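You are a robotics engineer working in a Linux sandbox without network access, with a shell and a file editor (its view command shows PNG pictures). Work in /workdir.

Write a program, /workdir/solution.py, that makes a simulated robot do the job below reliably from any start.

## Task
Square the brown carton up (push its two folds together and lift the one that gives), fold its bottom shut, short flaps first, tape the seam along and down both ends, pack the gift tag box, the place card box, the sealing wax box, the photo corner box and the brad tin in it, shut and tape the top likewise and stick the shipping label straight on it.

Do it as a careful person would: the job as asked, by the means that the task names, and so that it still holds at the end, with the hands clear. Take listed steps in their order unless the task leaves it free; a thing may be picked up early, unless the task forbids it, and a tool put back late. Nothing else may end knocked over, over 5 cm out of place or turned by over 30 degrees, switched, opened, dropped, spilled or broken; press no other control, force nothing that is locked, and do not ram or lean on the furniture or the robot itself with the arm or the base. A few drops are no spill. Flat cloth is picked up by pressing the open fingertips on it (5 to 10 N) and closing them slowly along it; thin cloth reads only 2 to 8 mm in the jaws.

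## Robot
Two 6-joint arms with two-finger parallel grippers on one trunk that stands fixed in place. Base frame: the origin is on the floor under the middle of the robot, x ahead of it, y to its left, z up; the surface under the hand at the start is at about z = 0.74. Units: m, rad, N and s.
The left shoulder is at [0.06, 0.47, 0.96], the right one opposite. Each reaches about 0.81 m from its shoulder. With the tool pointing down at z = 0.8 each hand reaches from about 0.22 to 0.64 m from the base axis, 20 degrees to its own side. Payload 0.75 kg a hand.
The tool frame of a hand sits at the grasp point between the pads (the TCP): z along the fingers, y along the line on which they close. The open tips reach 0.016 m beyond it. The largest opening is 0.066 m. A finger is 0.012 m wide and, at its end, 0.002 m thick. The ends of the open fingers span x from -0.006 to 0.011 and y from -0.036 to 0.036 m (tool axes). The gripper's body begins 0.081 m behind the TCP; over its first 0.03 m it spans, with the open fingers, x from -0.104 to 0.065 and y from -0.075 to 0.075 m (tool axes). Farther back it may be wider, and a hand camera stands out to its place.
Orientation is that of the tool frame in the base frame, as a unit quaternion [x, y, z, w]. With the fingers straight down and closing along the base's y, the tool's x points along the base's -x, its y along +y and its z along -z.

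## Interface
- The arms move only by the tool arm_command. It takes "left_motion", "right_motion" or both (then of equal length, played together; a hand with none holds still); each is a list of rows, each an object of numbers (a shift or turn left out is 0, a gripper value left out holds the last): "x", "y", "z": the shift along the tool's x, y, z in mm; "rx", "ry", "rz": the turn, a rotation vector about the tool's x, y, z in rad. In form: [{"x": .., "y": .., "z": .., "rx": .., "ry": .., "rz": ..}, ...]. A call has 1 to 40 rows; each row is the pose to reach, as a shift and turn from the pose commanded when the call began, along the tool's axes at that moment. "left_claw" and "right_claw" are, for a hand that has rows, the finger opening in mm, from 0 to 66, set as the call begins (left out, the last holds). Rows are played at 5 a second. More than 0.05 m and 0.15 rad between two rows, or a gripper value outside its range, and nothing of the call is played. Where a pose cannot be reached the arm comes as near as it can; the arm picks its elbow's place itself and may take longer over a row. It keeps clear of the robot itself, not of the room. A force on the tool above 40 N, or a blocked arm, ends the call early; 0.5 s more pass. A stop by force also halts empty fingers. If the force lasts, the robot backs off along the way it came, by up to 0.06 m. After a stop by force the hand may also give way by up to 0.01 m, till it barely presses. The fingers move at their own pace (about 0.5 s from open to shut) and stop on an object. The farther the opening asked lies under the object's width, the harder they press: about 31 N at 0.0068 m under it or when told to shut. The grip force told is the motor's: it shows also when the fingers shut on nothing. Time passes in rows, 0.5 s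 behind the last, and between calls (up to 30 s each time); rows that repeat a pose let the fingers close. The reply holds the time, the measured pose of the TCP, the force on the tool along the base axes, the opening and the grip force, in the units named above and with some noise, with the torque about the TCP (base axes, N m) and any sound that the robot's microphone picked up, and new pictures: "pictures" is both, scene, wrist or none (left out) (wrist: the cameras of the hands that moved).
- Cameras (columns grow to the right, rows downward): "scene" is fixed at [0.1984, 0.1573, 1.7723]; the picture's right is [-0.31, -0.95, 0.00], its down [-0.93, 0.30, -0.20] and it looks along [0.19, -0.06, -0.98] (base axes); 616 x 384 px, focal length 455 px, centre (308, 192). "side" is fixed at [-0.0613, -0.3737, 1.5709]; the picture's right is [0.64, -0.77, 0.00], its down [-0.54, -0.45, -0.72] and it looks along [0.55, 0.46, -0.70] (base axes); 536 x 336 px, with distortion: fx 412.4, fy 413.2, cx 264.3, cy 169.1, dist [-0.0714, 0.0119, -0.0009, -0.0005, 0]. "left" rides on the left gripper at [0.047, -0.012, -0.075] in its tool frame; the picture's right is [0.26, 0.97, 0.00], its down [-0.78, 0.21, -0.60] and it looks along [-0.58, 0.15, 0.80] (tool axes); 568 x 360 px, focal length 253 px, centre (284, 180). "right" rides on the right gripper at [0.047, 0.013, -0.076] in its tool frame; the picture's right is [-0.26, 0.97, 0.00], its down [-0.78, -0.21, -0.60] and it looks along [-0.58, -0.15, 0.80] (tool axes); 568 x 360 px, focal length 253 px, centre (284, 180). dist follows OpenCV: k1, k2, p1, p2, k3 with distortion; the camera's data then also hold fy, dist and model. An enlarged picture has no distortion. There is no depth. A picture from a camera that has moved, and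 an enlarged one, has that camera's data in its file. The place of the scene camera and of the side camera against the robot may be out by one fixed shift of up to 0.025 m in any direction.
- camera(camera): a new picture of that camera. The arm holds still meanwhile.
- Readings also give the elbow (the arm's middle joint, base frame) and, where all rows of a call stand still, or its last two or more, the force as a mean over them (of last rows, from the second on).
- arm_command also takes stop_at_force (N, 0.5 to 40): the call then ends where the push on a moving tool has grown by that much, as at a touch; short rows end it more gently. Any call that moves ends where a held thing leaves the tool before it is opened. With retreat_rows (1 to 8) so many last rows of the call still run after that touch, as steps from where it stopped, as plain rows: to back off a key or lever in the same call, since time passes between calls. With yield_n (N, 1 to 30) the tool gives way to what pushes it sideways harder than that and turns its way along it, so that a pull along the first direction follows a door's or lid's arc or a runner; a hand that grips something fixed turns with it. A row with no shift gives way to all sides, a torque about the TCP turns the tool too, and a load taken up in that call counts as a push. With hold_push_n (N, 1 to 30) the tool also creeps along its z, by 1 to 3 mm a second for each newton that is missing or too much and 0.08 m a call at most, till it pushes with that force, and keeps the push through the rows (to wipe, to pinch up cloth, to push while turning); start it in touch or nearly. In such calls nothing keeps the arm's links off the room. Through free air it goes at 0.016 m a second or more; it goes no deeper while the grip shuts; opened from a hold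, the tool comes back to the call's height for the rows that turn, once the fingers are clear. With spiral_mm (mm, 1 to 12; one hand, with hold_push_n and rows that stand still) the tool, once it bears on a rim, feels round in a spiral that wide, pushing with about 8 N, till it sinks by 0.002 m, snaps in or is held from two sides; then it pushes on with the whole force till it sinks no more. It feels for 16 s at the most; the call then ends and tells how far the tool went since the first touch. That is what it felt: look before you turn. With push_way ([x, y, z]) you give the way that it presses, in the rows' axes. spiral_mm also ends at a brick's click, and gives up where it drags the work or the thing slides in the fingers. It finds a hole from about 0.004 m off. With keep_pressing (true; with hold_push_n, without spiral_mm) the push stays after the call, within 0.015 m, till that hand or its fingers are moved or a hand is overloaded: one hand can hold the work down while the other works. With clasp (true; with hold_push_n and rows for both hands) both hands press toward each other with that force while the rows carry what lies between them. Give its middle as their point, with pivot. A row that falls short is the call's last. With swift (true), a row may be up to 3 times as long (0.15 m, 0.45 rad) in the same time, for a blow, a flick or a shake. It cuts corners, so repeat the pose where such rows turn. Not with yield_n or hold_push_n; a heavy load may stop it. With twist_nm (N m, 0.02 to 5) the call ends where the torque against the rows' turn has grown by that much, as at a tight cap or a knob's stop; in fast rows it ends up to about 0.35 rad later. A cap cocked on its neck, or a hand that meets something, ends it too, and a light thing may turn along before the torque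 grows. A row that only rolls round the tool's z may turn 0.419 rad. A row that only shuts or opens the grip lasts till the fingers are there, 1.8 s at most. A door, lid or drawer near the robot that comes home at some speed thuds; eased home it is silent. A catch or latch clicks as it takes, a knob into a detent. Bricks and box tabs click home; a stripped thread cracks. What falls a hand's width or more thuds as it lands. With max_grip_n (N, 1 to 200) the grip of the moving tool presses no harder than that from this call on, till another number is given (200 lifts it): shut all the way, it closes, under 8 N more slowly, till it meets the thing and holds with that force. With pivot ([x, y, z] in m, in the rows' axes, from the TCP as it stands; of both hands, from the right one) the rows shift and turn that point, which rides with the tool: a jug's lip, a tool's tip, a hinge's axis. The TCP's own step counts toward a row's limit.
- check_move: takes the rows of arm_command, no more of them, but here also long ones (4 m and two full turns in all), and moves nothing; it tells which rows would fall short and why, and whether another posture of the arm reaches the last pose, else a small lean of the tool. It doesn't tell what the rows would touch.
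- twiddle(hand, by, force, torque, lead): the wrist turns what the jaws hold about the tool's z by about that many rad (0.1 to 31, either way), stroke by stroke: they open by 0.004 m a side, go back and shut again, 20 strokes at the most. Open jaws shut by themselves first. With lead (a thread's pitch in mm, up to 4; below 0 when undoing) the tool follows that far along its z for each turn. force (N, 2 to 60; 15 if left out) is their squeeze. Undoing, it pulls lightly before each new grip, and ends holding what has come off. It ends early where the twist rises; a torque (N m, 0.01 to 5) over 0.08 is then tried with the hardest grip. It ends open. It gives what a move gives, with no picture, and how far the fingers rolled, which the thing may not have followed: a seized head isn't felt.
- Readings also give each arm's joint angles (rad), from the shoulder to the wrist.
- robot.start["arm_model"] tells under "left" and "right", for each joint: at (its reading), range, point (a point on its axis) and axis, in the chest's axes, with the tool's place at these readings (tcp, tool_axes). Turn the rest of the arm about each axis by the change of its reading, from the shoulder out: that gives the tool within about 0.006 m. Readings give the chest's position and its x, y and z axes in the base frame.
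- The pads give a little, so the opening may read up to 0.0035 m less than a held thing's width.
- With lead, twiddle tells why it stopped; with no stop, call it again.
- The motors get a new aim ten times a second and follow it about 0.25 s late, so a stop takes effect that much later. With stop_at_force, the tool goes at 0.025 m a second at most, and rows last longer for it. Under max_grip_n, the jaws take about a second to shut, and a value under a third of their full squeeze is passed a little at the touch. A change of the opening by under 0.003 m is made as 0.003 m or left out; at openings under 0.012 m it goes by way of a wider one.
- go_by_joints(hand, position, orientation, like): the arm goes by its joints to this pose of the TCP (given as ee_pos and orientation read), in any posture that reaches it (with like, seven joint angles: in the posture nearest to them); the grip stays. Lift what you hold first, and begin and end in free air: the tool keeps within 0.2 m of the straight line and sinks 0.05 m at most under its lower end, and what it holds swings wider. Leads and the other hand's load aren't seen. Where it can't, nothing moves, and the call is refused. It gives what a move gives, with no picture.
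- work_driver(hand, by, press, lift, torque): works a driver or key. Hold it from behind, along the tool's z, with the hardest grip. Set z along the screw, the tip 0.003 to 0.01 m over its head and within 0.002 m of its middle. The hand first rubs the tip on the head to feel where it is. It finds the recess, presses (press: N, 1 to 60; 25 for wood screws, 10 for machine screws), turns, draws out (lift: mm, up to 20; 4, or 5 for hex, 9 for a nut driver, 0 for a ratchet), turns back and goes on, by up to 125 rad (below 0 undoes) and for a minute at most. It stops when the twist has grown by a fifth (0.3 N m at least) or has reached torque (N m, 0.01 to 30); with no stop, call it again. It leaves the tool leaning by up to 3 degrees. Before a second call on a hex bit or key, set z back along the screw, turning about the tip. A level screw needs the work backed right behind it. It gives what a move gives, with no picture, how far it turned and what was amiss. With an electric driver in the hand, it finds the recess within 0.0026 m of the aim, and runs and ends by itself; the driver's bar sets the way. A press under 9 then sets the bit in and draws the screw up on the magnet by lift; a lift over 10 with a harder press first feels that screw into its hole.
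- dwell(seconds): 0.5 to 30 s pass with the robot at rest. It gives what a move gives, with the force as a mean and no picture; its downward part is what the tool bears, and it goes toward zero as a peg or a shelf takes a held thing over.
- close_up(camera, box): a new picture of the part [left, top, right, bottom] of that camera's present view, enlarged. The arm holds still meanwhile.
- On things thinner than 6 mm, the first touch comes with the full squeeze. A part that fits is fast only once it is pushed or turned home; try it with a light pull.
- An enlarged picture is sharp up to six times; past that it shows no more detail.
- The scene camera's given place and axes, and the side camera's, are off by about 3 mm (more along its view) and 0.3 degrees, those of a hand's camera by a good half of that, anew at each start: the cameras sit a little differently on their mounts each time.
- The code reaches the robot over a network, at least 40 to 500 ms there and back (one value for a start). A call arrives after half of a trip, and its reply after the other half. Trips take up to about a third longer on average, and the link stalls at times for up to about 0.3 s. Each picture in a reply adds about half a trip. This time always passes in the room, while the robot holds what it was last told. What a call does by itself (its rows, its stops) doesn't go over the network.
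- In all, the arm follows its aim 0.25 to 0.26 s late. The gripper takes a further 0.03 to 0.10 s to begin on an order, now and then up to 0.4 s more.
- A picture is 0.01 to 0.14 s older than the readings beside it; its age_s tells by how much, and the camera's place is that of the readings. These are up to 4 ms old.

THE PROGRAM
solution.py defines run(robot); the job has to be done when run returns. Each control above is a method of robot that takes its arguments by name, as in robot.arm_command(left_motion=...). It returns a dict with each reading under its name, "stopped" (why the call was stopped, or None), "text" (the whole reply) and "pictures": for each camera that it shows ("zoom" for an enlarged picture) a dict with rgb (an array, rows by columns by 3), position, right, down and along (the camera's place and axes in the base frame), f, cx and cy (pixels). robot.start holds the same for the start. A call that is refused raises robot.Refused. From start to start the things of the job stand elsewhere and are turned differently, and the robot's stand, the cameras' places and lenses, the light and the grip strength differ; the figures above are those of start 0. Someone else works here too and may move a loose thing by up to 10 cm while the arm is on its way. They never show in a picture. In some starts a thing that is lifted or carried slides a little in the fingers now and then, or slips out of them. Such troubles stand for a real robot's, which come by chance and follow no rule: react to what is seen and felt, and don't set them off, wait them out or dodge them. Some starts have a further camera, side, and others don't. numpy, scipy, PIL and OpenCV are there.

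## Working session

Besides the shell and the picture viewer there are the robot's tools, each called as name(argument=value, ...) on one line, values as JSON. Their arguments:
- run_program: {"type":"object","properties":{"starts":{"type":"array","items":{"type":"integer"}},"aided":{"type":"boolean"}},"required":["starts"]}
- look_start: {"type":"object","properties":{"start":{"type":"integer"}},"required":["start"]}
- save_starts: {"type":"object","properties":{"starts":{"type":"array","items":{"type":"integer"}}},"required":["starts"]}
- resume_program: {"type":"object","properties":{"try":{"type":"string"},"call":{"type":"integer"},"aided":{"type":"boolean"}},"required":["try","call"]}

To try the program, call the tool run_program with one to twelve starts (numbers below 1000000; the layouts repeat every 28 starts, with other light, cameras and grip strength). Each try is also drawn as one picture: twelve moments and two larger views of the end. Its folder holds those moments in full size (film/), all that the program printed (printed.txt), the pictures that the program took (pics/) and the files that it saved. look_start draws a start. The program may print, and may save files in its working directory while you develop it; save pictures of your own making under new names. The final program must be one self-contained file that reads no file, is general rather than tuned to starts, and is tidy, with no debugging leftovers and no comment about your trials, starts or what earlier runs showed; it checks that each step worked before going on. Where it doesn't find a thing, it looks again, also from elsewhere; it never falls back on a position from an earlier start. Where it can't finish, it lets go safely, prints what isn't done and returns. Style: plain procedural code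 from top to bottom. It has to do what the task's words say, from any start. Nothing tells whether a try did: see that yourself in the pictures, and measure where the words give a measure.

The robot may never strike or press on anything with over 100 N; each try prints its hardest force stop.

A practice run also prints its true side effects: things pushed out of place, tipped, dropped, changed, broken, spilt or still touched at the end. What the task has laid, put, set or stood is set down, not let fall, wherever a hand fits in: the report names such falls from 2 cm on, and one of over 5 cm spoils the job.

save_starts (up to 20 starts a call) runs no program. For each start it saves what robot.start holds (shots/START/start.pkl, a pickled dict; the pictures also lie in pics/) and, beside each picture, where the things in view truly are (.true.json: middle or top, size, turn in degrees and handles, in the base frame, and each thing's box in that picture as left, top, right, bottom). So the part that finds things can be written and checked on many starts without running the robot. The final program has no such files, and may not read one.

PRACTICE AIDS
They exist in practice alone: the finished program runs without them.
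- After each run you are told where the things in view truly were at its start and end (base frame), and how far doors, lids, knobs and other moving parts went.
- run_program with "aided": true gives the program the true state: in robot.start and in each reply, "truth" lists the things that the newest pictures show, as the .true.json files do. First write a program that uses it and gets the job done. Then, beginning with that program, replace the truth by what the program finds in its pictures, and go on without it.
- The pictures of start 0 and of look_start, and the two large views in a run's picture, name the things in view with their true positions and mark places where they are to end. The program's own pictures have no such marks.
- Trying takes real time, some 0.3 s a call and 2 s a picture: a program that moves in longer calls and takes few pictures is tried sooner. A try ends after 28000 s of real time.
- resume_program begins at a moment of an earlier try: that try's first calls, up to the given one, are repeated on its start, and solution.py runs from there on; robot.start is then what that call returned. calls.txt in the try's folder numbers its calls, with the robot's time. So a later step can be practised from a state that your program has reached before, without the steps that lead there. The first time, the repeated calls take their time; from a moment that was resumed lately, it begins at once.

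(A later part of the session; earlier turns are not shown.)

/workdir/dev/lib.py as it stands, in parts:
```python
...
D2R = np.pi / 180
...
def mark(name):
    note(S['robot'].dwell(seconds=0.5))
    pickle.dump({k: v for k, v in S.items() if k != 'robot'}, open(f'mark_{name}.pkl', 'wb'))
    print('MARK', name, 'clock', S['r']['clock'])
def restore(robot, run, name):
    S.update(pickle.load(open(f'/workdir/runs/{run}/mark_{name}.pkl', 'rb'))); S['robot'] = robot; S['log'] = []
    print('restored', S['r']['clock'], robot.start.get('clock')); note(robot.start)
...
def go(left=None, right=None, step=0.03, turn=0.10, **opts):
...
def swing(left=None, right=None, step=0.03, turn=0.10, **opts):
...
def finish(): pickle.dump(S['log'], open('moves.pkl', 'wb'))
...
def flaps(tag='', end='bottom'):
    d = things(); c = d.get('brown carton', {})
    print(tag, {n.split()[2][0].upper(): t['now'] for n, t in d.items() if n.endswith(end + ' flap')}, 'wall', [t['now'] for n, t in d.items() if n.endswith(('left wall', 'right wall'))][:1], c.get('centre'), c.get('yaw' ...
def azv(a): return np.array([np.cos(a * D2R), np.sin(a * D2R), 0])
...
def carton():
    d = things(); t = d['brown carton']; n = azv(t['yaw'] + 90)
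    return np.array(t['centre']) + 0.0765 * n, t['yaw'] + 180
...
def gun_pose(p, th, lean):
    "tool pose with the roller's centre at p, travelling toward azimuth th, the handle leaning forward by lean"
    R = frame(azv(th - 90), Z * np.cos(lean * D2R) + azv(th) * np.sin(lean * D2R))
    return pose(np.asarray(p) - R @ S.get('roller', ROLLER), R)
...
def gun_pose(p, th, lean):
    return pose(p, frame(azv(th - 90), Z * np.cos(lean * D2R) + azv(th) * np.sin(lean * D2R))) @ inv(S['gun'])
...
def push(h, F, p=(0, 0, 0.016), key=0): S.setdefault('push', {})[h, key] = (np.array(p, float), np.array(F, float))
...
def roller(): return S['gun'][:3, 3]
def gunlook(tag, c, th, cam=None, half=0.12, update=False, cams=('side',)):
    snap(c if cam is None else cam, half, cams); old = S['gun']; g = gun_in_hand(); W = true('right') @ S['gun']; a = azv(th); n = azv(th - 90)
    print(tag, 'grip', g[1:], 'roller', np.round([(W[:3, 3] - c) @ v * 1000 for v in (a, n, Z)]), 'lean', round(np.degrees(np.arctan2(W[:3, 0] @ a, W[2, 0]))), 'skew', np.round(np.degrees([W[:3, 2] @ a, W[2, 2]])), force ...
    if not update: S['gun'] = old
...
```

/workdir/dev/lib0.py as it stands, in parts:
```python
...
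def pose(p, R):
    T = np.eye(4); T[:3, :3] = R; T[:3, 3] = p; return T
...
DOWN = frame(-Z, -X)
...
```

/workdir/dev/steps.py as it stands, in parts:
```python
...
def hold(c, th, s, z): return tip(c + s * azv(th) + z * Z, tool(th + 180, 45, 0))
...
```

```bash
cd /workdir; cat dev/lib0.py; cat dev/lib.py
```

```text
import numpy as np, json, pickle, os
import cv2
from scipy.spatial.transform import Rotation as Rot
np.set_printoptions(precision=4, suppress=True, linewidth=200)
S = {}
SIDE = {'left': 1, 'right': -1}
X, Y, Z = np.eye(3)
LIM = np.array([[-3.054, 3.054], [-1.815, 1.221], [0.035, 3.106], [-3.054, 3.054], [-1.832, 2.199], [-3.054, 3.054]])
R0 = np.array([[0, 0, 1.], [0, 1, 0], [-1, 0, 0]])
def rot(axis, a): return Rot.from_rotvec(np.asarray(axis, float) * a).as_matrix()
def unit(v): v = np.asarray(v, float); return v / np.linalg.norm(v)
def rotvec(R): return Rot.from_matrix(R).as_rotvec()
def frame(z, x):
    z = unit(z); x = unit(np.asarray(x, float) - z * (z @ x)); return np.c_[x, np.cross(z, x), z]
def pose(p, R):
    T = np.eye(4); T[:3, :3] = R; T[:3, 3] = p; return T
def inv(T): return pose(-T[:3, :3].T @ T[:3, 3], T[:3, :3].T)
def fk(hand, q):
    m = -SIDE[hand]
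    A = rot(Z, m * q[0]); sh = np.array([0.06, 0.47 * SIDE[hand], 0.96])
    e = sh + A @ rot(Y, q[1] - 1.3748) @ X * 0.3058
    B = A @ rot(Y, q[1] + q[2] - np.pi / 2)
    w = e + B @ X * 0.3
    R = B @ rot(X, m * q[3]) @ rot(Y, q[4]) @ rot(X, m * q[5]) @ R0
    return pose(w + R[:, 2] * 0.1998, R)
def ik(hand, T, flip=False):
    m = -SIDE[hand]
    d = T[:3, 3] - T[:3, 2] * 0.1998 - np.array([0.06, 0.47 * SIDE[hand], 0.96])
    yaw = np.arctan2(d[1], d[0]); r = np.linalg.norm(d); el = np.arctan2(d[2], np.hypot(d[0], d[1]))
    if r > 0.6057 or r < 0.02: return None
    a = np.arccos((0.3058 ** 2 + r * r - 0.09) / (2 * 0.3058 * r)); b = np.arccos((0.09 + r * r - 0.3058 ** 2) / (0.6 * r))
    q1 = 1.3748 - (el + a); q2 = np.pi / 2 - (el - b) - q1
    M = (rot(Z, yaw) @ rot(Y, q1 + q2 - np.pi / 2)).T @ T[:3, :3] @ R0.T
    s = -1 if flip else 1
    q4 = s * np.arccos(np.clip(M[0, 0], -1, 1))
    q3 = np.arctan2(s * M[1, 0], -s * M[2, 0]); q5 = np.arctan2(s * M[0, 1], s * M[0, 2])
    return np.array([m * yaw, q1, q2, m * q3, q4, m * q5])
def margin(q): return -9 if q is None else min((q - LIM[:, 0]).min(), (LIM[:, 1] - q).min())
def note(r):
    S['r'] = dict(S.get('r', {}), **r); return r
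def joints(hand): return np.delete(np.array(S['r'][hand + '_joint angles']), 2)
def read(hand): return pose(S['r'][hand + '_ee_pos'], Rot.from_quat(S['r'][hand + '_orientation']).as_matrix())
def force(hand): return np.array(S['r'][hand + '_wrist_force'])
def begin(robot):
    S['robot'] = robot; note(robot.start)
    S['cmd'] = {h: read(h) for h in SIDE}
def between(A, B, t):
    return pose(A[:3, 3] + t * (B[:3, 3] - A[:3, 3]), A[:3, :3] @ rot(rotvec(A[:3, :3].T @ B[:3, :3]), t))
def row(A, B):
    D = inv(A) @ B
    return dict(zip(('x', 'y', 'z', 'rx', 'ry', 'rz'), [float(v) for v in np.r_[D[:3, 3] * 1000, rotvec(D[:3, :3])]]))
def move(left=None, right=None, step=0.03, turn=0.12, hold=0, **opts):
    ways = {h: ([w] if isinstance(w, np.ndarray) else list(w)) for h, w in (('left', left), ('right', right)) if w is not None}
    n = max(len(w) for w in ways.values())
    ways = {h: [S['cmd'][h]] + w + [w[-1]] * (n - len(w)) for h, w in ways.items()}
    dense = {h: [] for h in ways}
    for i in range(n):
        k = 1
        for w in ways.values():
            D = inv(w[i]) @ w[i + 1]
            k = max(k, int(np.ceil(max(np.linalg.norm(D[:3, 3]) / step, np.linalg.norm(rotvec(D[:3, :3])) / turn) - 1e-6)))
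        for h, w in ways.items():
            dense[h] += [between(w[i], w[i + 1], (j + 1) / k) for j in range(k)]
    for h in dense: dense[h] += [dense[h][-1]] * hold
    total = len(next(iter(dense.values())))
    for a in range(0, total, 40):
        args = {h + '_motion': [row(S['cmd'][h], T) for T in d[a:a + 40]] for h, d in dense.items()}
        r = note(S['robot'].arm_command(**args, **opts))
        for h, d in dense.items(): S['cmd'][h] = read(h) if r['stopped'] else d[a:a + 40][-1]
        if r['stopped']:
            print('STOPPED', r['stopped']); break
    return r
def jump(hand, T, flip=False):
    q = ik(hand, T, flip)
    kw = {} if q is None else dict(like=[float(v) for v in np.insert(q, 2, 0)])
    r = note(S['robot'].go_by_joints(hand=hand, position=[float(v) for v in T[:3, 3]], orientation=[float(v) for v in Rot.from_matrix(T[:3, :3]).as_quat()], **kw))
    S['cmd'][hand] = T.copy()
    if r['stopped']: print('STOPPED', r['stopped']); S['cmd'][hand] = read(hand)
    return r
def project(pic, p):
    d = np.asarray(p, float) - pic['position']; z = d @ pic['along']
    return np.stack([pic['cx'] + pic['f'] * (d @ pic['right']) / z, pic['cy'] + pic['f'] * (d @ pic['down']) / z], -1)
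def shot(cam): return note(S['robot'].camera(camera=cam))['pictures'][cam]
def zoom(cam, box): return note(S['robot'].close_up(camera=cam, box=[int(b) for b in box]))['pictures']['zoom']
def zoom_at(cam, p, half, pic):
    u = project(pic, p); H, W = pic['rgb'].shape[:2]
    w = half * pic['f'] / ((np.asarray(p) - pic['position']) @ pic['along'])
    return zoom(cam, [max(0, u[0] - w * 1.6), max(0, u[1] - w), min(W, u[0] + w * 1.6), min(H, u[1] + w)])
CAM = {'left': pose([0.047, -0.012, -0.075], frame([-0.58, 0.15, 0.80], [0.26, 0.97, 0])), 'right': pose([0.047, 0.013, -0.076], frame([-0.58, -0.15, 0.80], [-0.26, 0.97, 0]))}
DOWN = frame(-Z, -X)
def report(tag, hand):
    D = inv(S['cmd'][hand]) @ read(hand)
    print(tag, hand, 'pos', read(hand)[:3, 3], 'err mm', np.round((read(hand)[:3, 3] - S['cmd'][hand][:3, 3]) * 1000, 1), 'deg', np.round(np.degrees(rotvec(D[:3, :3])), 1), 'F', force(hand), 'w', S['r'][hand + '_width'], 't', S['r']['clock'])
import sys; sys.path.insert(0, '/workdir/dev')
from lib0 import *
import lib0
D2R = np.pi / 180
SAG = np.array([0, 1.2, 0.25, 0, 0, 0]) * D2R
FRIC = np.array([0.25, 0.95, 0.6, 0.4, 0.4, 0.3]) * D2R
KNOWN = {5: ([0.9,-0.2,0.4,-2.1,1.0,-2.6], [-0.4,0.3,-0.3,0.8,2.7,1.1]), 13: ([0.6,0.2,-0.4,-2,-0.3,-2.1], [-0.1,0.2,-0.7,0.9,0.2,3.4])}
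def setup(robot, st=5):
    S['robot'] = robot; note(robot.start)
    S['dq'] = {'right': np.radians(KNOWN[st][0]), 'left': np.radians(KNOWN[st][1])}
    S['cmd'] = {h: read(h) for h in SIDE}
    S['q'] = {h: joints(h) + S['dq'][h] for h in SIDE}
    S['play'] = {h: np.zeros(6) for h in SIDE}; S['bias'] = {h: np.zeros(6) for h in SIDE}
    S['pics'] = {c: dict(p) for c, p in robot.start['pictures'].items()}
    S['log'] = []; S['n'] = 0
def mark(name):
    note(S['robot'].dwell(seconds=0.5))
    pickle.dump({k: v for k, v in S.items() if k != 'robot'}, open(f'mark_{name}.pkl', 'wb'))
    print('MARK', name, 'clock', S['r']['clock'])
def restore(robot, run, name):
    S.update(pickle.load(open(f'/workdir/runs/{run}/mark_{name}.pkl', 'rb'))); S['robot'] = robot; S['log'] = []
    print('restored', S['r']['clock'], robot.start.get('clock')); note(robot.start)
def true(h): return fk(h, joints(h) + S['dq'][h])
def aim(h): return fk(h, S['q'][h])
def solve(h, T, near):
    best = None
    for flip in (False, True):
        q = ik(h, T, flip)
        if q is None: raise ValueError(f'out of reach {h} {T[:3,3]} {T[:3,2]}')
        for j in (3, 5): q[j] = near[j] + (q[j] - near[j] + np.pi) % (2 * np.pi) - np.pi
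        if best is None or np.abs(q - near).sum() < np.abs(best - near).sum(): best = q
    return best
def command_for(h, q):
    S['play'][h] = np.clip(S['play'][h] + (q - S['q'][h]) / (0.25 * D2R), -1, 1); S['q'][h] = q
    g = 0.3058 * np.cos(1.3748 - q[1])
    sag = np.array([-0.07, 0.8 + 3.0 * g, 0.45, 0.1, 0.05, -0.25]) * D2R
    fric = np.array([0.16, 0.94 + 1.55 * g, 0.48, 0.25, 0.3, 0.22]) * D2R
    return fk(h, q - S['dq'][h] - sag + fric * S['play'][h] + S['bias'][h])
def play(qs, hold=0, **opts):
    qs = {h: list(v) + [v[-1]] * hold for h, v in qs.items()}
    total = len(next(iter(qs.values())))
    for h, v in qs.items():
        m = min(margin(q - S['dq'][h]) for q in v)
        if m < -0.02: raise ValueError(f'LIMIT {h} {m} {min(v, key=margin)}')
    rows = {h: [S['cmd'][h]] for h in qs}
    for i in range(total):
        new = {h: command_for(h, v[i]) for h, v in qs.items()}
        Ds = [inv(rows[h][-1]) @ new[h] for h in qs]
        k = int(max(max(np.linalg.norm(D[:3, 3]) / 0.048, np.linalg.norm(rotvec(D[:3, :3])) / 0.145) for D in Ds)) + 1
        for h in qs: last = rows[h][-1]; rows[h] += [between(last, new[h], (j + 1) / k) for j in range(k)]
    for a in range(1, len(rows[h]), 40):
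        Ts = {h: v[a:a + 40] for h, v in rows.items()}
        r = note(S['robot'].arm_command(**{h + '_motion': [row(S['cmd'][h], T) for T in v] for h, v in Ts.items()}, **opts))
        for h in Ts: S['cmd'][h] = Ts[h][-1]
        extra = [l for l in r['text'].split('\n') if not l.startswith(('stops so far', 'stopped in', 'clock', 'left_', 'right_', 'chest', 'left joints', 'right joints'))]
        if extra: print('TEXT', r['clock'], extra)
        if r['stopped']:
            print('STOPPED', r['stopped'])
            for h in Ts: S['q'][h] = joints(h) + S['dq'][h]; S['play'][h] *= 0; S['cmd'][h] = command_for(h, S['q'][h])
            break
    return r
def go(left=None, right=None, step=0.03, turn=0.10, **opts):
    ways = {h: ([w] if isinstance(w, np.ndarray) else list(w)) for h, w in (('left', left), ('right', right)) if w is not None}
    n = max(len(w) for w in ways.values())
    ways = {h: [aim(h)] + w + [w[-1]] * (n - len(w)) for h, w in ways.items()}
    qs = {h: [S['q'][h]] for h in ways}
    for i in range(n):
        k = 1
        for w in ways.values():
            D = inv(w[i]) @ w[i + 1]
            k = max(k, int(np.ceil(max(np.linalg.norm(D[:3, 3]) / step, np.linalg.norm(rotvec(D[:3, :3])) / turn) - 1e-6)))
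        for h, w in ways.items():
            for j in range(k): qs[h].append(solve(h, between(w[i], w[i + 1], (j + 1) / k), qs[h][-1]))
    for h, v in qs.items():
        d = np.abs(np.diff(v, axis=0)).max()
        if d > 0.4: print('JOINT JUMP', h, d)
    return play({h: v[1:] for h, v in qs.items()}, **opts)
def best_q(h, T):
    c = [q for q in (ik(h, T, False), ik(h, T, True)) if q is not None]
    if not c: raise ValueError(f'out of reach {h} {T[:3,3]} {T[:3,2]}')
    return min(c, key=lambda q: abs(q[3]) + 100 * (margin(q) < 0))
def swing(left=None, right=None, step=0.03, turn=0.10, **opts):
    ends = {h: (best_q(h, T) if T.ndim == 2 else T) for h, T in (('left', left), ('right', right)) if T is not None}
    n = 1
    while True:
        qs = {h: [S['q'][h] + (q - S['q'][h]) * i / n for i in range(n + 1)] for h, q in ends.items()}
        Ds = [inv(fk(h, a)) @ fk(h, b) for h, v in qs.items() for a, b in zip(v, v[1:])]
        k = max(max(np.linalg.norm(D[:3, 3]) / step, np.linalg.norm(rotvec(D[:3, :3])) / turn) for D in Ds)
        k = max(k, max(np.abs(v[1] - v[0]).max() for v in qs.values()) / 0.2)
        if k <= 1: break
        n = max(n + 1, int(n * k))
    return play({h: v[1:] for h, v in qs.items()}, **opts)
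def hop(h, T):
    q = best_q(h, T) if T.ndim == 2 else T
    C = command_for(h, q)
    r = note(S['robot'].go_by_joints(hand=h, position=[float(v) for v in C[:3, 3]], orientation=[float(v) for v in Rot.from_matrix(C[:3, :3]).as_quat()], like=[float(v) for v in np.insert(q, 2, 0)]))
    S['cmd'][h] = C
    if r['stopped']: print('STOPPED', r['stopped'])
def settle(*hands, n=2, tol=0.0015):
    for _ in range(n):
        bad = [h for h in hands if np.linalg.norm((true(h) - aim(h))[:3, 3]) > tol]
        if not bad: return
        for h in bad:
            e = S['q'][h] - joints(h) - S['dq'][h]; big = np.abs(e) > 0.1 * D2R
            same = big & (e * S['play'][h] > 0)
            S['bias'][h] = S['bias'][h] + np.where(big, e, 0)
            S['play'][h] = np.where(big, np.sign(e), S['play'][h])
        play({h: [S['q'][h]] for h in bad})
def claw(hold=2, **w):
    opts = {k: w.pop(k) for k in ('max_grip_n',) if k in w}
    return play({h: [S['q'][h]] for h in w}, hold=hold, **{h + '_claw': v for h, v in w.items()}, **opts)
def rep(tag, *hands):
    for h in hands or SIDE:
        T = true(h)
        print(tag, h[0], np.round(T[:3, 3], 3), 'err', np.round((T - aim(h))[:3, 3] * 1000, 1), np.round(np.degrees(rotvec(T[:3, :3] @ aim(h)[:3, :3].T)), 1), 'F', force(h), 'w', S['r'][h + '_width'], 't', S['r']['clock'])
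def tool(az, tilt, roll=0):
    "tool leaning by tilt from straight down toward azimuth az; roll 0: closing level, camera on the low side"
    return rot(Z, az * D2R) @ rot(Y, -tilt * D2R) @ DOWN @ rot(Z, roll * D2R)
def tip(p, R, ahead=0.016): return pose(np.asarray(p, float) - R[:, 2] * ahead, R)
def snap(p, half=0.16, cams=('side',), tag=''):
    for c in cams:
        z = zoom_at(c, p, half, S['pics'][c]) if c in ('side', 'scene') else shot(c)
        from PIL import Image
        S['n'] += 1; Image.fromarray(z['rgb']).save(f"s{S['n']:03d}_{tag}{c}.png")
    return z
def things(): return {t['name']: t for t in S['r'].get('truth') or []}
def hinges(tag=''):
    d = things(); o = {}
    for n, t in d.items():
        if 'now' in t: o[''.join(w[0] for w in n.split()[2:4]).upper() if 'flap' in n else n.split()[2] + 'W'] = t['now']
        if n == 'brown carton': o['c'] = (t['centre'], t['yaw'], t['tilt'])
    print('HINGES', tag, o)
def finish(): pickle.dump(S['log'], open('moves.pkl', 'wb'))
PARK = {'left': pose([0.25, 0.6, 1.1], DOWN), 'right': pose([0.25, -0.55, 1.1], DOWN)}
def brick(x, y, z, step=0.015):
    g = np.stack(np.meshgrid(*[np.linspace(a, b, max(2, int(np.ceil((b - a) / step)) + 1)) for a, b in (x, y, z)]), -1).reshape(-1, 3)
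    return g[(np.isin(g[:, 0], x) | np.isin(g[:, 1], y) | np.isin(g[:, 2], z))]
def hull(h, w=0.0):
    pts = [brick((-0.022, 0.022), (-0.075, 0.075), (-0.1, -0.072)), brick((0.036, 0.062), (-0.012 * SIDE[h] - 0.018, -0.012 * SIDE[h] + 0.018), (-0.09, -0.066)),
           brick((-0.122, -0.065), (-0.022, 0.022), (-0.135, -0.1)), brick((-0.07, 0.036), (-0.03, 0.03), (-0.15, -0.1)), brick((-0.035, 0.035), (-0.035, 0.035), (-0.23, -0.15))]
    for z in (0.0, -0.015, -0.03, -0.046, -0.06):
        t = min(1, (0.016 - z) / 0.062)
        pts.append([[x, s * (w / 2 + y), z] for x in (-0.004 - 0.023 * t, 0.008 + 0.019 * t) for y in (0, 0.002 + 0.023 * t) for s in (-1, 1)])
    return np.vstack(pts)
def body(h, T, w=0.0): return hull(h, w) @ T[:3, :3].T + T[:3, 3]
def clasp_pose(h, c, a, v, phi, gap, off=(0, 0)):
    "c tube centre, a long axis (to the left), v bottom->top axis; phi lean toward v; gap: distance off the wall"
    s = SIDE[h]; u = np.cross(v, a); p = phi * D2R
    R = frame(-s * a * np.cos(p) + v * np.sin(p), v * np.cos(p) + s * a * np.sin(p))
    corner = np.array([0.002 - 0.006 * np.clip(phi / 8, -1, 1), 0, 0.015])
    return pose(c + s * (0.1135 + gap) * a + off[0] * u + off[1] * v - R @ corner, R)
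def flaps(tag='', end='bottom'):
    d = things(); c = d.get('brown carton', {})
    print(tag, {n.split()[2][0].upper(): t['now'] for n, t in d.items() if n.endswith(end + ' flap')}, 'wall', [t['now'] for n, t in d.items() if n.endswith(('left wall', 'right wall'))][:1], c.get('centre'), c.get('yaw'), c.get('tilt'), S['r']['clock'])
def azv(a): return np.array([np.cos(a * D2R), np.sin(a * D2R), 0])
def shift(T, d): return pose(T[:3, 3] + np.asarray(d, float), T[:3, :3])
def pair(f, args, **k):
    w = [f(*a) if isinstance(a, tuple) else f(a) for a in args]
    return go(**{h: [v[h] for v in w] for h in w[0]}, **k)
def carton():
    d = things(); t = d['brown carton']; n = azv(t['yaw'] + 90)
    return np.array(t['centre']) + 0.0765 * n, t['yaw'] + 180
ROLLER = np.array([-0.194, -0.033, -0.010])
def gun_pose(p, th, lean):
    "tool pose with the roller's centre at p, travelling toward azimuth th, the handle leaning forward by lean"
    R = frame(azv(th - 90), Z * np.cos(lean * D2R) + azv(th) * np.sin(lean * D2R))
    return pose(np.asarray(p) - R @ S.get('roller', ROLLER), R)
def gunrep(tag):
    t = things().get('blue tape gun'); T = true('right')
    if t: print(tag, 'gun centre in tool', np.round(T[:3, :3].T @ (np.array(t['centre']) - T[:3, 3]) * 1000, 1), 'handle', np.round(T[:3, :3].T @ (np.array(t['handles'][0]) - T[:3, 3]) * 1000, 1), 'F', force('right'), 'w', S['r']['right_width'], S['r']['right_grip_force'])
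    for n, t in things().items():
        if 'tape' in n and n != 'blue tape gun': print(n, {k: v for k, v in t.items() if k not in ('name', 'box')})
def gun_in_hand():
    t = things()['blue tape gun']; T = inv(true('right'))
    c, h = [T[:3, :3] @ np.array(p) + T[:3, 3] for p in (t['centre'], t['handles'][0])]
    u = unit((h - c) * [1, 0, 1]); R = np.c_[u, Y, np.cross(u, Y)]
    S['gun'] = pose(h - 0.235 * u - 0.033 * Y, R)
    return np.round(S['gun'][:3, 3] * 1000), round(np.degrees(np.arctan2(-u[2], u[0])), 1), np.round((c - h)[1] * 1000, 1)
def gun_pose(p, th, lean):
    return pose(p, frame(azv(th - 90), Z * np.cos(lean * D2R) + azv(th) * np.sin(lean * D2R))) @ inv(S['gun'])
def gun_in_hand():
    t = things()['blue tape gun']; T = inv(true('right'))
    c, h = [T[:3, :3] @ np.array(p) + T[:3, 3] for p in (t['centre'], t['handles'][0])]
    v = unit(h - c); psi = np.arcsin(v[1]) + np.arctan2(17, 94); pitch = np.arctan2(-v[2], v[0])
    if S.get('flip'): psi = -np.arcsin(v[1]) + np.arctan2(17, 94); pitch = np.arctan2(-v[2], -v[0])
    R = (rot(Z, np.pi) if S.get('flip') else np.eye(3)) @ rot(Y, pitch) @ rot(Z, psi)
    S['gun'] = pose(h - R @ [0.235, 0.033, 0], R)
    return np.round(S['gun'][:3, 3] * 1000), round(float(np.degrees(pitch)), 1), round(float(np.degrees(psi)), 1)
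STIFF = np.array([140, 160, 300, 30, 150, 20.])
def jac(h, q, p):
    f = lambda v: fk(h, v) @ np.r_[p, 1]
    return np.array([(f(q + 1e-5 * e) - f(q))[:3] / 1e-5 for e in np.eye(6)]).T
def command_for(h, q):
    S['play'][h] = np.clip(S['play'][h] + (q - S['q'][h]) / (0.25 * D2R), -1, 1); S['q'][h] = q
    g = 0.3058 * np.cos(1.3748 - q[1])
    sag = np.array([-0.07, 0.8 + 3.0 * g, 0.45, 0.1, 0.05, -0.25]) * D2R
    fric = np.array([0.16, 0.94 + 1.55 * g, 0.48, 0.25, 0.3, 0.22]) * D2R
    extra = sum((jac(h, q, p).T @ F / STIFF for (hh, _), (p, F) in S.setdefault('push', {}).items() if hh == h), np.zeros(6))
    return fk(h, q - S['dq'][h] - sag + fric * S['play'][h] + S['bias'][h] + extra)
def push(h, F, p=(0, 0, 0.016), key=0): S.setdefault('push', {})[h, key] = (np.array(p, float), np.array(F, float))
def sync(*hands):
    for h in hands or SIDE: S['bias'][h] = np.zeros(6); hop(h, S['q'][h])
def gun_grip(delta=20, u=0.176, t=0.026):
    d = delta * D2R
    return inv(tip([u, 0.033, t], frame([-np.sin(d), 0, np.cos(d)], [-1, 0, 0])))
def roller(): return S['gun'][:3, 3]
def gunlook(tag, c, th, cam=None, half=0.12, update=False, cams=('side',)):
    snap(c if cam is None else cam, half, cams); old = S['gun']; g = gun_in_hand(); W = true('right') @ S['gun']; a = azv(th); n = azv(th - 90)
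    print(tag, 'grip', g[1:], 'roller', np.round([(W[:3, 3] - c) @ v * 1000 for v in (a, n, Z)]), 'lean', round(np.degrees(np.arctan2(W[:3, 0] @ a, W[2, 0]))), 'skew', np.round(np.degrees([W[:3, 2] @ a, W[2, 2]])), force('right'), carton()[0][:2], carton()[1])
    if not update: S['gun'] = old
_play = play
def play(qs, hold=0, **opts):
    for k in range(3):
        r = _play(qs, hold, **opts)
        for h in qs: S['log'].append((h, joints(h), force(h), np.array(S['r'][h + '_ft_torque']), S['play'][h].copy(), S['q'][h].copy()))
        if not r['stopped'] or 'stop_at_force' in opts: break
        h0 = next(iter(qs)); i = int(np.argmin([sum(np.abs(v[i] - S['q'][h]).sum() for h, v in qs.items()) for i in range(len(qs[h0]))]))
        for h in qs: hop(h, qs[h][i])
        qs = {h: v[i:] for h, v in qs.items()}
    return r
def links(h,q):
    m=-SIDE[h]; A=rot(Z,m*q[0]); sh=np.array([0.06,0.47*SIDE[h],0.96]); e=sh+A@rot(Y,q[1]-1.3748)@X*0.3058
    B=A@rot(Y,q[1]+q[2]-np.pi/2); w=e+B@X*0.3; C=B@rot(X,m*q[3]); D=C@rot(Y,q[4]); R=D@rot(X,m*q[5])@R0
    return np.array([sh,sh,e,w,w,w]),np.array([m*Z,A@Y,A@Y,m*B@X,C@Y,m*D@X]),pose(w+R[:,2]*0.1998,R)
def torq(P,A,p,F): return np.einsum('ij,ij->i',np.cross(p-P,F),A)
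def loads(h,q):
    P,A,T=links(h,q)
    G=(torq(P,A,P[0]+0.7*(P[2]-P[0]),-7.8*Z)*[1,1,0,0,0,0]+torq(P,A,(P[2]+P[3])/2,-10.9*Z)*[1,1,1,0,0,0]+torq(P,A,(T@[-0.013,0,-0.115,1])[:3],-11*Z))
    L=sum((torq(P,A,(T@np.r_[p,1])[:3],-F) for (hh,_),(p,F) in S.setdefault('push',{}).items() if hh==h),np.zeros(6))
    return G,L
STIFF=np.array([110,106,150,30,60,20.])
PRIOR=np.array([[0.05,0,0.15,0],[0.2,0.1,0.5,0.068],[0.15,0.025,0.4,0.016],[0,0.2,0.2,0],[0,0.2,0.22,0],[0,0,0.25,0]])
SPREAD=np.array([[0.1,0,0.05,0],[0.2,0.06,0.1,0.015],[0.2,0.04,0.1,0.01],[0.15,0.2,0.08,0],[0.15,0.2,0.08,0],[0.2,0,0.1,0]])
def terms(h,q,way):
    G,L=loads(h,q)
    return np.c_[np.ones(6),G,-way,-way*np.abs(G+L)],L/STIFF
def command_for(h,q):
    S['play'][h]=np.clip(S['play'][h]+(q-S['q'][h])/(0.25*D2R),-1,1); S['q'][h]=q
    A,give=terms(h,q,S['play'][h])
    return fk(h,q-S['dq'][h]-(A*S.setdefault('lag',{k:PRIOR.copy() for k in SIDE})[h]).sum(1)*D2R-give+S['bias'][h])
def learn(h,before):
    q=joints(h); A,give=terms(h,S['q'][h],S['play'][h]); e=(q-solve(h,S['cmd'][h],q)-give)/D2R
    ok=(np.abs(q-before)>0.7*D2R)&(np.abs(S['play'][h])>0.99)&(np.abs(e-(A*S['lag'][h]).sum(1))<1.5)
    if abs(q[4])<0.3: ok[[3,5]]=False
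    seen=S.setdefault('seen',{k:[] for k in SIDE})[h]; seen.append((A*ok[:,None],e*ok))
    for j in range(6):
        w=0.97**np.arange(len(seen))[::-1]/0.25
        B=np.array([s[0][j] for s in seen]); y=np.array([s[1][j] for s in seen])-B@PRIOR[j]; B=B*SPREAD[j]*w[:,None]
        S['lag'][h][j]=PRIOR[j]+SPREAD[j]*np.linalg.solve(B.T@B+np.eye(4),B.T@(y*w))
def _play(qs, hold=0, **opts):
    qs = {h: list(v) + [v[-1]] * hold for h, v in qs.items()}
    total = len(next(iter(qs.values()))); before={h:joints(h) for h in qs}
    for h, v in qs.items():
        m = min(margin(q - S['dq'][h]) for q in v)
        if m < -0.02: raise ValueError(f'LIMIT {h} {m} {min(v, key=margin)}')
    rows = {h: [S['cmd'][h]] for h in qs}
    for i in range(total):
        new = {h: command_for(h, v[i]) for h, v in qs.items()}
        Ds = [inv(rows[h][-1]) @ new[h] for h in qs]
        k = int(max(max(np.linalg.norm(D[:3, 3]) / 0.048, np.linalg.norm(rotvec(D[:3, :3])) / 0.145) for D in Ds)) + 1
        for h in qs: last = rows[h][-1]; rows[h] += [between(last, new[h], (j + 1) / k) for j in range(k)]
    for a in range(1, len(rows[h]), 40):
        Ts = {h: v[a:a + 40] for h, v in rows.items()}
        r = note(S['robot'].arm_command(**{h + '_motion': [row(S['cmd'][h], T) for T in v] for h, v in Ts.items()}, **opts))
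        for h in Ts: S['cmd'][h] = Ts[h][-1]
        extra = [l[:150] for l in r['text'].split('\n') if not l.startswith(('stops so far', 'stopped in', 'clock', 'left_', 'right_', 'chest', 'left joints', 'right joints'))]
        if extra: print('TEXT', r['clock'], extra)
        if r['stopped'] or 'short by' in r['text']:
            print('STOPPED', (r['stopped'] or '')[:80]); r = dict(r, stopped=r['stopped'] or 'short')
            for h in Ts: S['q'][h] = joints(h) + S['dq'][h]; S['play'][h] *= 0; S['cmd'][h] = read(h)
            return r
    for h in qs:
        if not any(k == (h, 0) and np.any(F) for k, (p, F) in S['push'].items()): learn(h, before[h])
    return r
```

```bash
cd /workdir; cat dev/steps.py; grep dwell runs/068_start5/calls.txt; cat runs/050_start5/solution.py
```

```text
from lib import *
def reyaw(c, th, c1, th1):
    def H(c, th, back=0.0, up=0.0):
        R = tool(th + 180, 45, 0)
        return shift(tip(c - 0.075 * azv(th - 90) + 0.075 * azv(th) + 0.04 * Z, R), -back * R[:, 2] + up * Z)
    swing(left=H(c, th, 0.03, 0.07), left_claw=40); go(left=H(c, th), step=0.015); settle('left'); claw(left=0, hold=3); rep('pinch', 'left')
    go(left=[H(c + (c1 - c) * t, th + (th1 - th) * t) for t in np.linspace(0, 1, 10)], step=0.01, turn=0.05); settle('left')
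    claw(left=30); go(left=H(c1, th1, 0.03, 0.07), step=0.02)
def longflaps(c, th):
    n = azv(th - 90)
    def at(d, z, tilt=48): return {h: tip(c + s * n * d + Z * z, tool(th - 65 + 90 * (1 + s), tilt, 0)) for h, s in SIDE.items()}
    def both(b, r=0.058, t=0.004):
        b *= D2R
        return at(0.075 - r * np.sin(b) + t * np.cos(b), r * np.cos(b) + t * np.sin(b))
    swing(**at(0.12, 0.12), left_claw=0, right_claw=0)
    go(**at(0.10, 0.058)); pair(both, range(0, 96, 5), step=0.01)
    pair(both, range(90, 19, -10), step=0.02)
    go(**{h: shift(aim(h), Z * 0.05 + SIDE[h] * Y * 0.04) for h in SIDE})
def pickgun(g, th, delta=4):
    u = -azv(g['yaw']); R = frame(-Z, u)
    W = pose(np.array(g['handles'][0]) - R @ [0.235, 0.033, 0], R)
    S['gun'] = gun_grip(delta, 0.18, 0.026); S['flip'] = True; K = inv(S['gun']); G = W @ K; p = G[:3, 3]
    swing(right=shift(G, Z * 0.08), right_claw=50); go(right=G, step=0.015); settle('right')
    claw(right=0, hold=4)
    def raised(gam, yaw=0, up=0):
        Rg = rot(Z, yaw * D2R) @ R @ rot(Y, gam * D2R)
        T = pose([0, 0, 0], Rg) @ K
        low = (Rg @ [-0.0125, 0, 0.029])[2]
        return pose(np.r_[p[:2], 0.739 + T[2, 3] - low + up], T[:3, :3])
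    push('right', [0, 0, 3.0], [0, 0, 0], 'load')
    go(right=[raised(a) for a in range(0, 61, 5)], step=0.015)
    push('right', [0, 0, 4.2], S['gun'][:3, :3] @ [0.133, 0.045, 0] + S['gun'][:3, 3], 'load')
    go(right=[raised(60, -15, 0.07)] + [raised(60 + 30 * min(1, 1.5 * t), -15 + (th - 255 - g['yaw']) * t, 0.09) for t in np.linspace(0, 1, 12)]); snap(p + Z * 0.2, 0.25); print('turned', gun_in_hand(), S['q']['right'])

def hold(c, th, s, z): return tip(c + s * azv(th) + z * Z, tool(th + 180, 45, 0))
def taping_q(T): return ik('right', T, True)
def swap(to):
    q = ik('right', pose(np.array([0.06, -0.47, 1.21]) + 0.42 * azv(22) + 0.1998 * azv(48), frame(azv(48), -Z)))
    q[3:] = 1.57, 0.45, -1.57
    for s in (1, -1) if to < 0 else (-1, 1): swing(right=q * [1, 1, 1, 1, s, 1])
5 11.2 s dwell
13 29.0 s dwell
23 44.0 s dwell
28 53.1 s dwell
37 69.3 s dwell
42 83.5 s dwell
53 102.2 s dwell
75 137.3 s dwell
93 180.3 s dwell
114 229.9 s dwell
127 242.6 s dwell
import sys; sys.path.insert(0, '/workdir/dev')
from lib import *
def run(robot):
    restore(robot, '048_start5', 'held')
    c, th = carton(); c[2] = 0.9135; a = azv(th); c -= 0.003 * a; cam = c - 0.06 * a
    G = lambda s, z, lean: gun_pose(c + s * a + z * Z, th, lean)
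    hold = lambda s, z: tip(c + s * a + z * Z, tool(th + 180, 40, 0))
    go(right=G(-0.17, 0.04, -20)); S['bias']['right'] *= 0; go(right=G(-0.105, 0.04, 0)); gunlook('near', c, th, cam, update=True)
    go(right=G(-0.105, 0.022, 0), step=0.005); settle('right')
    mark('above')
    for i, f in enumerate((0, 1.5, 3, 4.5, 6, 8, 11)):
        push('right', -f * Z, roller()); go(right=G(-0.105 + 0.006 * i, 0.0125, 0), step=0.003); gunlook(f, c, th, cam, 0.08)
    push('right', -8 * Z, roller()); go(right=G(-0.04, 0.0125, 0), step=0.008)
    push('left', 0 * Z); go(left=[hold(0.04, 0.02), hold(0.2, 0.1)]); gunlook('free', c, th, c, 0.17); flaps()
    go(right=G(0.105, 0.0125, 0), step=0.008); gunlook('end', c, th, c, 0.17); flaps()
    mark('end')
    push('right', 0 * Z); go(right=G(0.175, 0.0125, 0), step=0.008); gunlook('out', c, th, c + 0.1 * a, 0.12, cams=('side', 'scene'))
    for b in (25, 45, 60, 72):
        go(right=G(0.1135 + 0.062 * np.cos(b * D2R), 0.0125 - 0.062 * np.sin(b * D2R), 0), step=0.005); gunlook(b, c, th, c + 0.1 * a, 0.12)
    go(right=G(0.2, 0.03, 0), step=0.01); gunlook('away', c, th, c + 0.05 * a, 0.17, cams=('side', 'scene'))
    finish()
```

```bash
cd /workdir; cat > solution.py <<'EOF'
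import sys; sys.path.insert(0, '/workdir/dev')
from steps import *
def run(robot):
    restore(robot, '068_start5', 'wall')
    c, th = carton(); c[2] = 0.9135; a = azv(th); c -= 0.003 * a; cam = c - 0.10 * a - 0.01 * Z
    G = lambda s, z, lean: gun_pose(c + s * a + z * Z, th, lean)
    gunlook('start', c, th, cam, update=True)
    go(right=[G(-0.126, -0.03, -58), G(-0.126, -0.002, -50)], step=0.004); gunlook('edge', c, th, cam, 0.09)
    for b in (30, 60, 90):
        d = -a * np.cos(b * D2R) + Z * np.sin(b * D2R)
        push('right', -5 * d, roller()); go(right=gun_pose(c - 0.1135 * a + 0.0125 * d, th, -50 + b * 0.3), step=0.003)
    gunlook('corner', c, th, cam, 0.09)
    push('right', -8 * Z, roller()); go(right=[G(-0.09, 0.0125, -10), G(-0.04, 0.0125, 0)], step=0.008); gunlook('top', c, th, cam, 0.12, update=True)
    push('left', 0 * Z); go(left=[hold(c, th, 0.04, 0.02), hold(c, th, 0.06, 0.1)]); swing(left=pose([0.35, 0.35, 1.05], DOWN)); gunlook('free', c, th, c, 0.17); flaps()
    go(right=[G(0.04, 0.0125, 10), G(0.105, 0.0125, 35)], step=0.008); gunlook('end', c, th, c, 0.17, update=True); flaps()
    mark('end')
    for b in (90, 60, 30, 0):
        d = a * np.cos(b * D2R) + Z * np.sin(b * D2R)
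        push('right', -4 * d, roller()); go(right=gun_pose(c + 0.1135 * a + 0.0125 * d, th, 58 - b * 0.2), step=0.003)
    gunlook('corner2', c, th, c + 0.1 * a, 0.12)
    go(right=G(0.126, -0.025, 58), step=0.004); gunlook('down', c, th, c + 0.1 * a, 0.12)
    go(right=G(0.126, -0.05, 58), step=0.004); gunlook('down', c, th, c + 0.1 * a, 0.12, cams=('side', 'scene'))
    mark('far')
    finish()
EOF
```

```text
(no output)
```

resume_program(try="068_start5", call=127, aided=true)

```text
start 5: the program crashed; ended at 280 s after 15 calls; force stops 0; side effects: order carton left is still touched; order tape gun is still touched; picture: runs/069_start5/film.png
truly, at the start (base frame, m): brown carton middle [0.43, 0.09, 0.742], turned -90.0 degrees; gift tag box middle [0.52, 0.39, 0.759], turned -93.0 degrees; brown carton inside top [0.388, 0.09, 0.818], turned -90.0 degrees; place card box middle [0.52, 0.3, 0.76], turned -87.0 degrees; sealing wax box middle [0.385, 0.39, 0.757], turned -87.0 degrees; photo corner box middle [0.41, 0.3, 0.758], turned -93.0 degrees; brad tin middle [0.33, 0.3, 0.756], turned -90.0 degrees; shipping label middle [0.414, -0.425, 0.815], turned -90.0 degrees; brown carton back bottom flap middle [0.344, -0.06, 0.751], turned to 0.0 degrees (shut 90.0, open 0.0); brown carton back wall middle [0.43, -0.06, 0.751], turned to 178.0 degrees (shut 90.0, open 0.0); order tray middle [0.435, 0.345, 0.745], turned -90.0 degrees; brown carton front bottom flap middle [0.344, 0.09, 0.742], turned to 0.0 degrees (shut 90.0, open 0.0); brown carton back top flap middle [0.517, -0.06, 0.751], turned to 0.0 degrees (shut 90.0, open 0.0); brown carton left bottom flap middle [0.348, 0.125, 0.748], turned to 0.0 degrees (shut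 90.0, open 0.0); brown carton left wall middle [0.43, 0.125, 0.748], turned to 2.0 degrees (shut 90.0, open 0.0); blue tape gun middle [0.446, -0.265, 0.769], turned 0.0 degrees
truly, at the end (base frame, m): brown carton middle [0.277, 0.073, 0.888], turned 3.0 degrees; gift tag box middle [0.52, 0.39, 0.759], turned -93.0 degrees; brown carton inside top [0.264, 0.152, 0.925], turned 3.0 degrees; place card box middle [0.52, 0.3, 0.76], turned -87.0 degrees; sealing wax box middle [0.385, 0.39, 0.757], turned -87.0 degrees; photo corner box middle [0.41, 0.3, 0.758], turned -93.0 degrees; brad tin middle [0.33, 0.3, 0.756], turned -90.0 degrees; shipping label middle [0.414, -0.425, 0.815], turned -90.0 degrees; blue tape gun middle [0.339, 0.075, 1.038], turned 9.0 degrees; brown carton front bottom flap middle [0.26, 0.11, 0.95], turned to 63.1 degrees (shut 90.0, open 0.0); brown carton right bottom flap middle [0.339, 0.157, 0.942], turned to 93.8 degrees (shut 90.0, open 0.0); brown carton back bottom flap middle [0.262, 0.199, 0.952], turned to 53.2 degrees (shut 90.0, open 0.0); brown carton right wall middle [0.386, 0.156, 0.911], turned to 87.4 degrees (shut 90.0, open 0.0); brown carton left bottom flap middle [0.196, 0.147, 0.908], turned to 95.4 degrees (shut 90.0, open 0.0); brown carton back wall middle [0.277, 0.227, 0.882], turned to 92.6 degrees (shut 90.0, open 0.0); brown carton left wall middle [0.168, 0.145, 0.86], turned to 87.4 degrees (shut 90.0, open 0.0)
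truly, parts that move: brown carton back bottom flap turns from 90 (shut) to 0 (open) degrees: 0 at the start, 0 to 90.4 on the way, 53.2 at the end; brown carton back wall turns from 90 (shut) to 0 (open) degrees: 178 at the start, 90.6 to 178 on the way, 92.6 at the end; brown carton front bottom flap turns from 90 (shut) to 0 (open) degrees: 0 at the start, -0.5 to 90.5 on the way, 63.1 at the end; brown carton back top flap turns from 90 (shut) to 0 (open) degrees: 0 at the start, 0 to 0.5 on the way, 0.5 at the end; brown carton left bottom flap turns from 90 (shut) to 0 (open) degrees: 0 at the start, 0 to 95.7 on the way, 95.4 at the end; brown carton left wall turns from 90 (shut) to 0 (open) degrees: 2 at the start, 2 to 89.4 on the way, 87.4 at the end; brown carton right bottom flap turns from 90 (shut) to 0 (open) degrees: 94.1 at the start, 93.8 to 94.1 on the way, 93.8 at the end; brown carton left top flap turns from 90 (shut) to 0 (open) degrees: -0 at the start, -0 to -0 on the way, -0 at the end
restored 242.6 242.6
start grip (3.9, -6.6) roller [-128.   -2.  -34.] lean -51 skew [ 1. -1.] [  3.7  -2.9 -12.7] [ 0.3952 -0.0253] 139.0
TEXT 247.8 ['heard: rip']
edge grip (4.1, -8.7) roller [-128.    1.  -13.] lean -47 skew [1. 0.] [ 18.2  -1.3 -10.5] [ 0.3952 -0.0253] 139.0
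TEXT 251.4 ['heard: rip, rip']
corner grip (5.6, -7.5) roller [-129.   -1.  -21.] lean -20 skew [-1. -1.] [16.6  2.6 -9.3] [ 0.3952 -0.0253] 139.0
TEXT 263.1 ['heard: rip, rip']
top grip (8.6, -19.1) roller [-130.   -3.  -37.] lean 19 skew [-2. -1.] [22.4  0.2 -9.3] [ 0.3952 -0.0253] 139.0
free grip (13.1, 0.4) roller [-22.  14. -35.] lean -6 skew [-1.  4.] [ 7.7  4.9 -7.7] [0.3089 0.0647] 145.0
 {'R': 93.8, 'F': 53.3, 'B': 53.3, 'L': 95.4} wall [89.4] [0.265, 0.002, 0.864] -35.0 90 269.6
end grip (48.5, -10.1) roller [ 91. 129.   6.] lean 34 skew [10. 33.] [ 11.2 -14.6   1.9] [0.273  0.1494] 183.0
 {'F': 62.7, 'R': 93.8, 'B': 53.3, 'L': 95.4} wall [87.4] [0.277, 0.073, 0.888] 3.0 93 277.7
MARK end clock 279.5
Traceback (most recent call last):
  File "solution.py", line 19, in run
    push('right', -4 * d, roller()); go(right=gun_pose(c + 0.1135 * a + 0.0125 * d, th, 58 - b * 0.2), step=0.003)
                                     ~~^^^^^^^^^^^^^^^^^^^^^^^^^^^^^^^^^^^^^^^^^^^^^^^^^^^^^^^^^^^^^^^^^^^^^^^^^^^
  File "/workdir/dev/lib.py", line 73, in go
    for j in range(k): qs[h].append(solve(h, between(w[i], w[i + 1], (j + 1) / k), qs[h][-1]))
                                    ~~~~~^^^^^^^^^^^^^^^^^^^^^^^^^^^^^^^^^^^^^^^^^^^^^^^^^^^^
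  File "/workdir/dev/lib.py", line 29, in solve
    if q is None: raise ValueError(f'out of reach {h} {T[:3,3]} {T[:3,2]}')
                  ^^^^^^^^^^^^^^^^^^^^^^^^^^^^^^^^^^^^^^^^^^^^^^^^^^^^^^^^^
ValueError: out of reach right [0.239  0.1237 1.0969] [ 0.7168  0.255  -0.649 ]
```

```bash
cd /workdir; sed -i "s/force('right'), carton()\[0\]\[:2\], carton()\[1\])/'w', round(S['r']['right_width']*1000,1), S['r']['right_grip_force'], carton()[0][:2], carton()[1])/" dev/lib.py; cat > solution.py <<'EOF'
import sys; sys.path.insert(0, '/workdir/dev')
from steps import *
def run(robot):
    restore(robot, '068_start5', 'wall')
    c, th = carton(); c[2] = 0.9135; a = azv(th); c -= 0.003 * a; cam = c - 0.10 * a - 0.01 * Z
    G = lambda s, z, lean: gun_pose(c + s * a + z * Z, th, lean)
    gunlook('start', c, th, cam)
    push('right', 4 * a, roller())
    for z in (0.01, 0.02, 0.03, 0.04):
        go(right=G(-0.126, z, -58), step=0.004); gunlook(z, c, th, cam, 0.09)
    push('right', 0 * a, roller()); go(right=G(-0.11, 0.035, -10), step=0.01); gunlook('air', c, th, cam, 0.09, update=True)
    go(right=G(-0.11, 0.0125, -10), step=0.005); gunlook('land', c, th, cam, 0.09)
    push('right', -8 * Z, roller()); go(right=[G(-0.105, 0.0125, -10), G(-0.04, 0.0125, -10)], step=0.008); gunlook('top', c, th, cam, 0.12, update=True)
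    push('left', 0 * Z); go(left=[hold(c, th, 0.04, 0.02), hold(c, th, 0.06, 0.1)]); swing(left=pose([0.35, 0.35, 1.05], DOWN)); gunlook('free', c, th, c, 0.17); flaps()
    go(right=G(0.1, 0.0125, -10), step=0.008); gunlook('end', c, th, c, 0.17, update=True); flaps()
    mark('end')
    finish()
EOF
```

```text
(no output)
```

resume_program(try="068_start5", call=127, aided=true)

```text
start 5: the program ran to its end; ended at 274 s after 21 calls; force stops 0; side effects: order tape gun is still touched; picture: runs/070_start5/film.png
truly, at the start (base frame, m): brown carton middle [0.43, 0.09, 0.742], turned -90.0 degrees; gift tag box middle [0.52, 0.39, 0.759], turned -93.0 degrees; brown carton inside top [0.388, 0.09, 0.818], turned -90.0 degrees; place card box middle [0.52, 0.3, 0.76], turned -87.0 degrees; sealing wax box middle [0.385, 0.39, 0.757], turned -87.0 degrees; photo corner box middle [0.41, 0.3, 0.758], turned -93.0 degrees; brad tin middle [0.33, 0.3, 0.756], turned -90.0 degrees; shipping label middle [0.414, -0.425, 0.815], turned -90.0 degrees; brown carton back bottom flap middle [0.344, -0.06, 0.751], turned to 0.0 degrees (shut 90.0, open 0.0); brown carton back wall middle [0.43, -0.06, 0.751], turned to 178.0 degrees (shut 90.0, open 0.0); order tray middle [0.435, 0.345, 0.745], turned -90.0 degrees; brown carton front bottom flap middle [0.344, 0.09, 0.742], turned to 0.0 degrees (shut 90.0, open 0.0); brown carton back top flap middle [0.517, -0.06, 0.751], turned to 0.0 degrees (shut 90.0, open 0.0); brown carton left bottom flap middle [0.348, 0.125, 0.748], turned to 0.0 degrees (shut 90.0, open 0.0); brown carton left wall middle [0.43, 0.125, 0.748], turned to 2.0 degrees (shut 90.0, open 0.0); blue tape gun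 middle [0.446, -0.265, 0.769], turned 0.0 degrees
truly, at the end (base frame, m): brown carton middle [0.327, -0.066, 0.882], turned -41.0 degrees; gift tag box middle [0.52, 0.39, 0.759], turned -93.0 degrees; brown carton inside top [0.372, -0.002, 0.923], turned -41.0 degrees; place card box middle [0.52, 0.3, 0.76], turned -87.0 degrees; sealing wax box middle [0.385, 0.39, 0.757], turned -87.0 degrees; photo corner box middle [0.41, 0.3, 0.758], turned -93.0 degrees; brad tin middle [0.33, 0.3, 0.756], turned -90.0 degrees; shipping label middle [0.414, -0.425, 0.815], turned -90.0 degrees; blue tape gun middle [0.369, -0.004, 1.036], turned 151.0 degrees; brown carton back bottom flap middle [0.401, 0.023, 0.929], turned to 90.4 degrees (shut 90.0, open 0.0); brown carton front bottom flap middle [0.346, -0.031, 0.929], turned to 90.4 degrees (shut 90.0, open 0.0); brown carton right bottom flap middle [0.43, -0.051, 0.937], turned to 94.0 degrees (shut 90.0, open 0.0); brown carton left bottom flap middle [0.319, 0.042, 0.908], turned to 95.5 degrees (shut 90.0, open 0.0); brown carton back wall middle [0.433, 0.046, 0.882], turned to 92.6 degrees (shut 90.0, open 0.0); brown carton right wall middle [0.463, -0.082, 0.903], turned to 87.4 degrees (shut 90.0, open 0.0); brown carton left wall middle [0.297, 0.063, 0.861], turned to 87.4 degrees (shut 90.0, open 0.0)
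truly, parts that move: brown carton back bottom flap turns from 90 (shut) to 0 (open) degrees: 0 at the start, 0 to 90.4 on the way, 90.4 at the end; brown carton back wall turns from 90 (shut) to 0 (open) degrees: 178 at the start, 92.6 to 178 on the way, 92.6 at the end; brown carton front bottom flap turns from 90 (shut) to 0 (open) degrees: 0 at the start, 0 to 90.5 on the way, 90.4 at the end; brown carton back top flap turns from 90 (shut) to 0 (open) degrees: 0 at the start, 0 to 0 on the way, 0 at the end; brown carton left bottom flap turns from 90 (shut) to 0 (open) degrees: 0 at the start, 0 to 95.5 on the way, 95.5 at the end; brown carton left wall turns from 90 (shut) to 0 (open) degrees: 2 at the start, 2 to 87.4 on the way, 87.4 at the end; brown carton right bottom flap turns from 90 (shut) to 0 (open) degrees: 94 at the start, 94 to 94 on the way, 94 at the end; brown carton left top flap turns from 90 (shut) to 0 (open) degrees: -0 at the start, -0 to -0 on the way, -0 at the end
restored 242.6 242.6
start grip (3.9, -6.6) roller [-128.   -2.  -34.] lean -51 skew [ 1. -1.] w 23.0 24.2 [ 0.3952 -0.0253] 139.0
0.01 grip (4.4, -6.9) roller [-128.    1.  -11.] lean -51 skew [1. 0.] w 23.2 24.3 [ 0.3952 -0.0253] 139.0
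0.02 grip (4.3, -6.9) roller [-124.    3.    2.] lean -52 skew [1. 0.] w 23.2 23.5 [ 0.3952 -0.0253] 139.0
0.03 grip (3.8, -6.4) roller [-120.    1.   12.] lean -52 skew [ 2. -0.] w 23.2 24.2 [ 0.3952 -0.0253] 139.0
0.04 grip (4.3, -6.5) roller [-120.    3.   23.] lean -52 skew [1. 0.] w 23.2 24.0 [ 0.3952 -0.0253] 139.0
air grip (6.4, -1.3) roller [-115.   10.   30.] lean -9 skew [-0.  2.] w 21.9 24.1 [ 0.3952 -0.0253] 139.0
land grip (6.0, -0.7) roller [-107.   -1.   11.] lean -11 skew [-0. -1.] w 21.9 23.7 [ 0.3952 -0.0253] 139.0
TEXT 260.8 ['heard: rip, rip']
top grip (4.7, 9.3) roller [-11.  -9.  12.] lean -21 skew [ 0. -4.] w 24.0 24.0 [ 0.3952 -0.0253] 139.0
free grip (5.2, 9.6) roller [-9. -8. 13.] lean -22 skew [-0. -4.] w 24.0 24.5 [ 0.3952 -0.0253] 139.0
 {'R': 94.0, 'B': 90.4, 'F': 90.4, 'L': 95.5} wall [87.4] [0.345, -0.083, 0.864] -41.0 90 267.2
TEXT 272.2 ['heard: rip, rip']
end grip (2.1, 19.2) roller [135. -12.  10.] lean -22 skew [ 0. -5.] w 27.0 24.2 [ 0.3772 -0.0083] 139.0
 {'B': 90.4, 'F': 90.4, 'R': 94.0, 'L': 95.5} wall [87.4] [0.327, -0.066, 0.882] -41.0 90 272.2
MARK end clock 273.9
```

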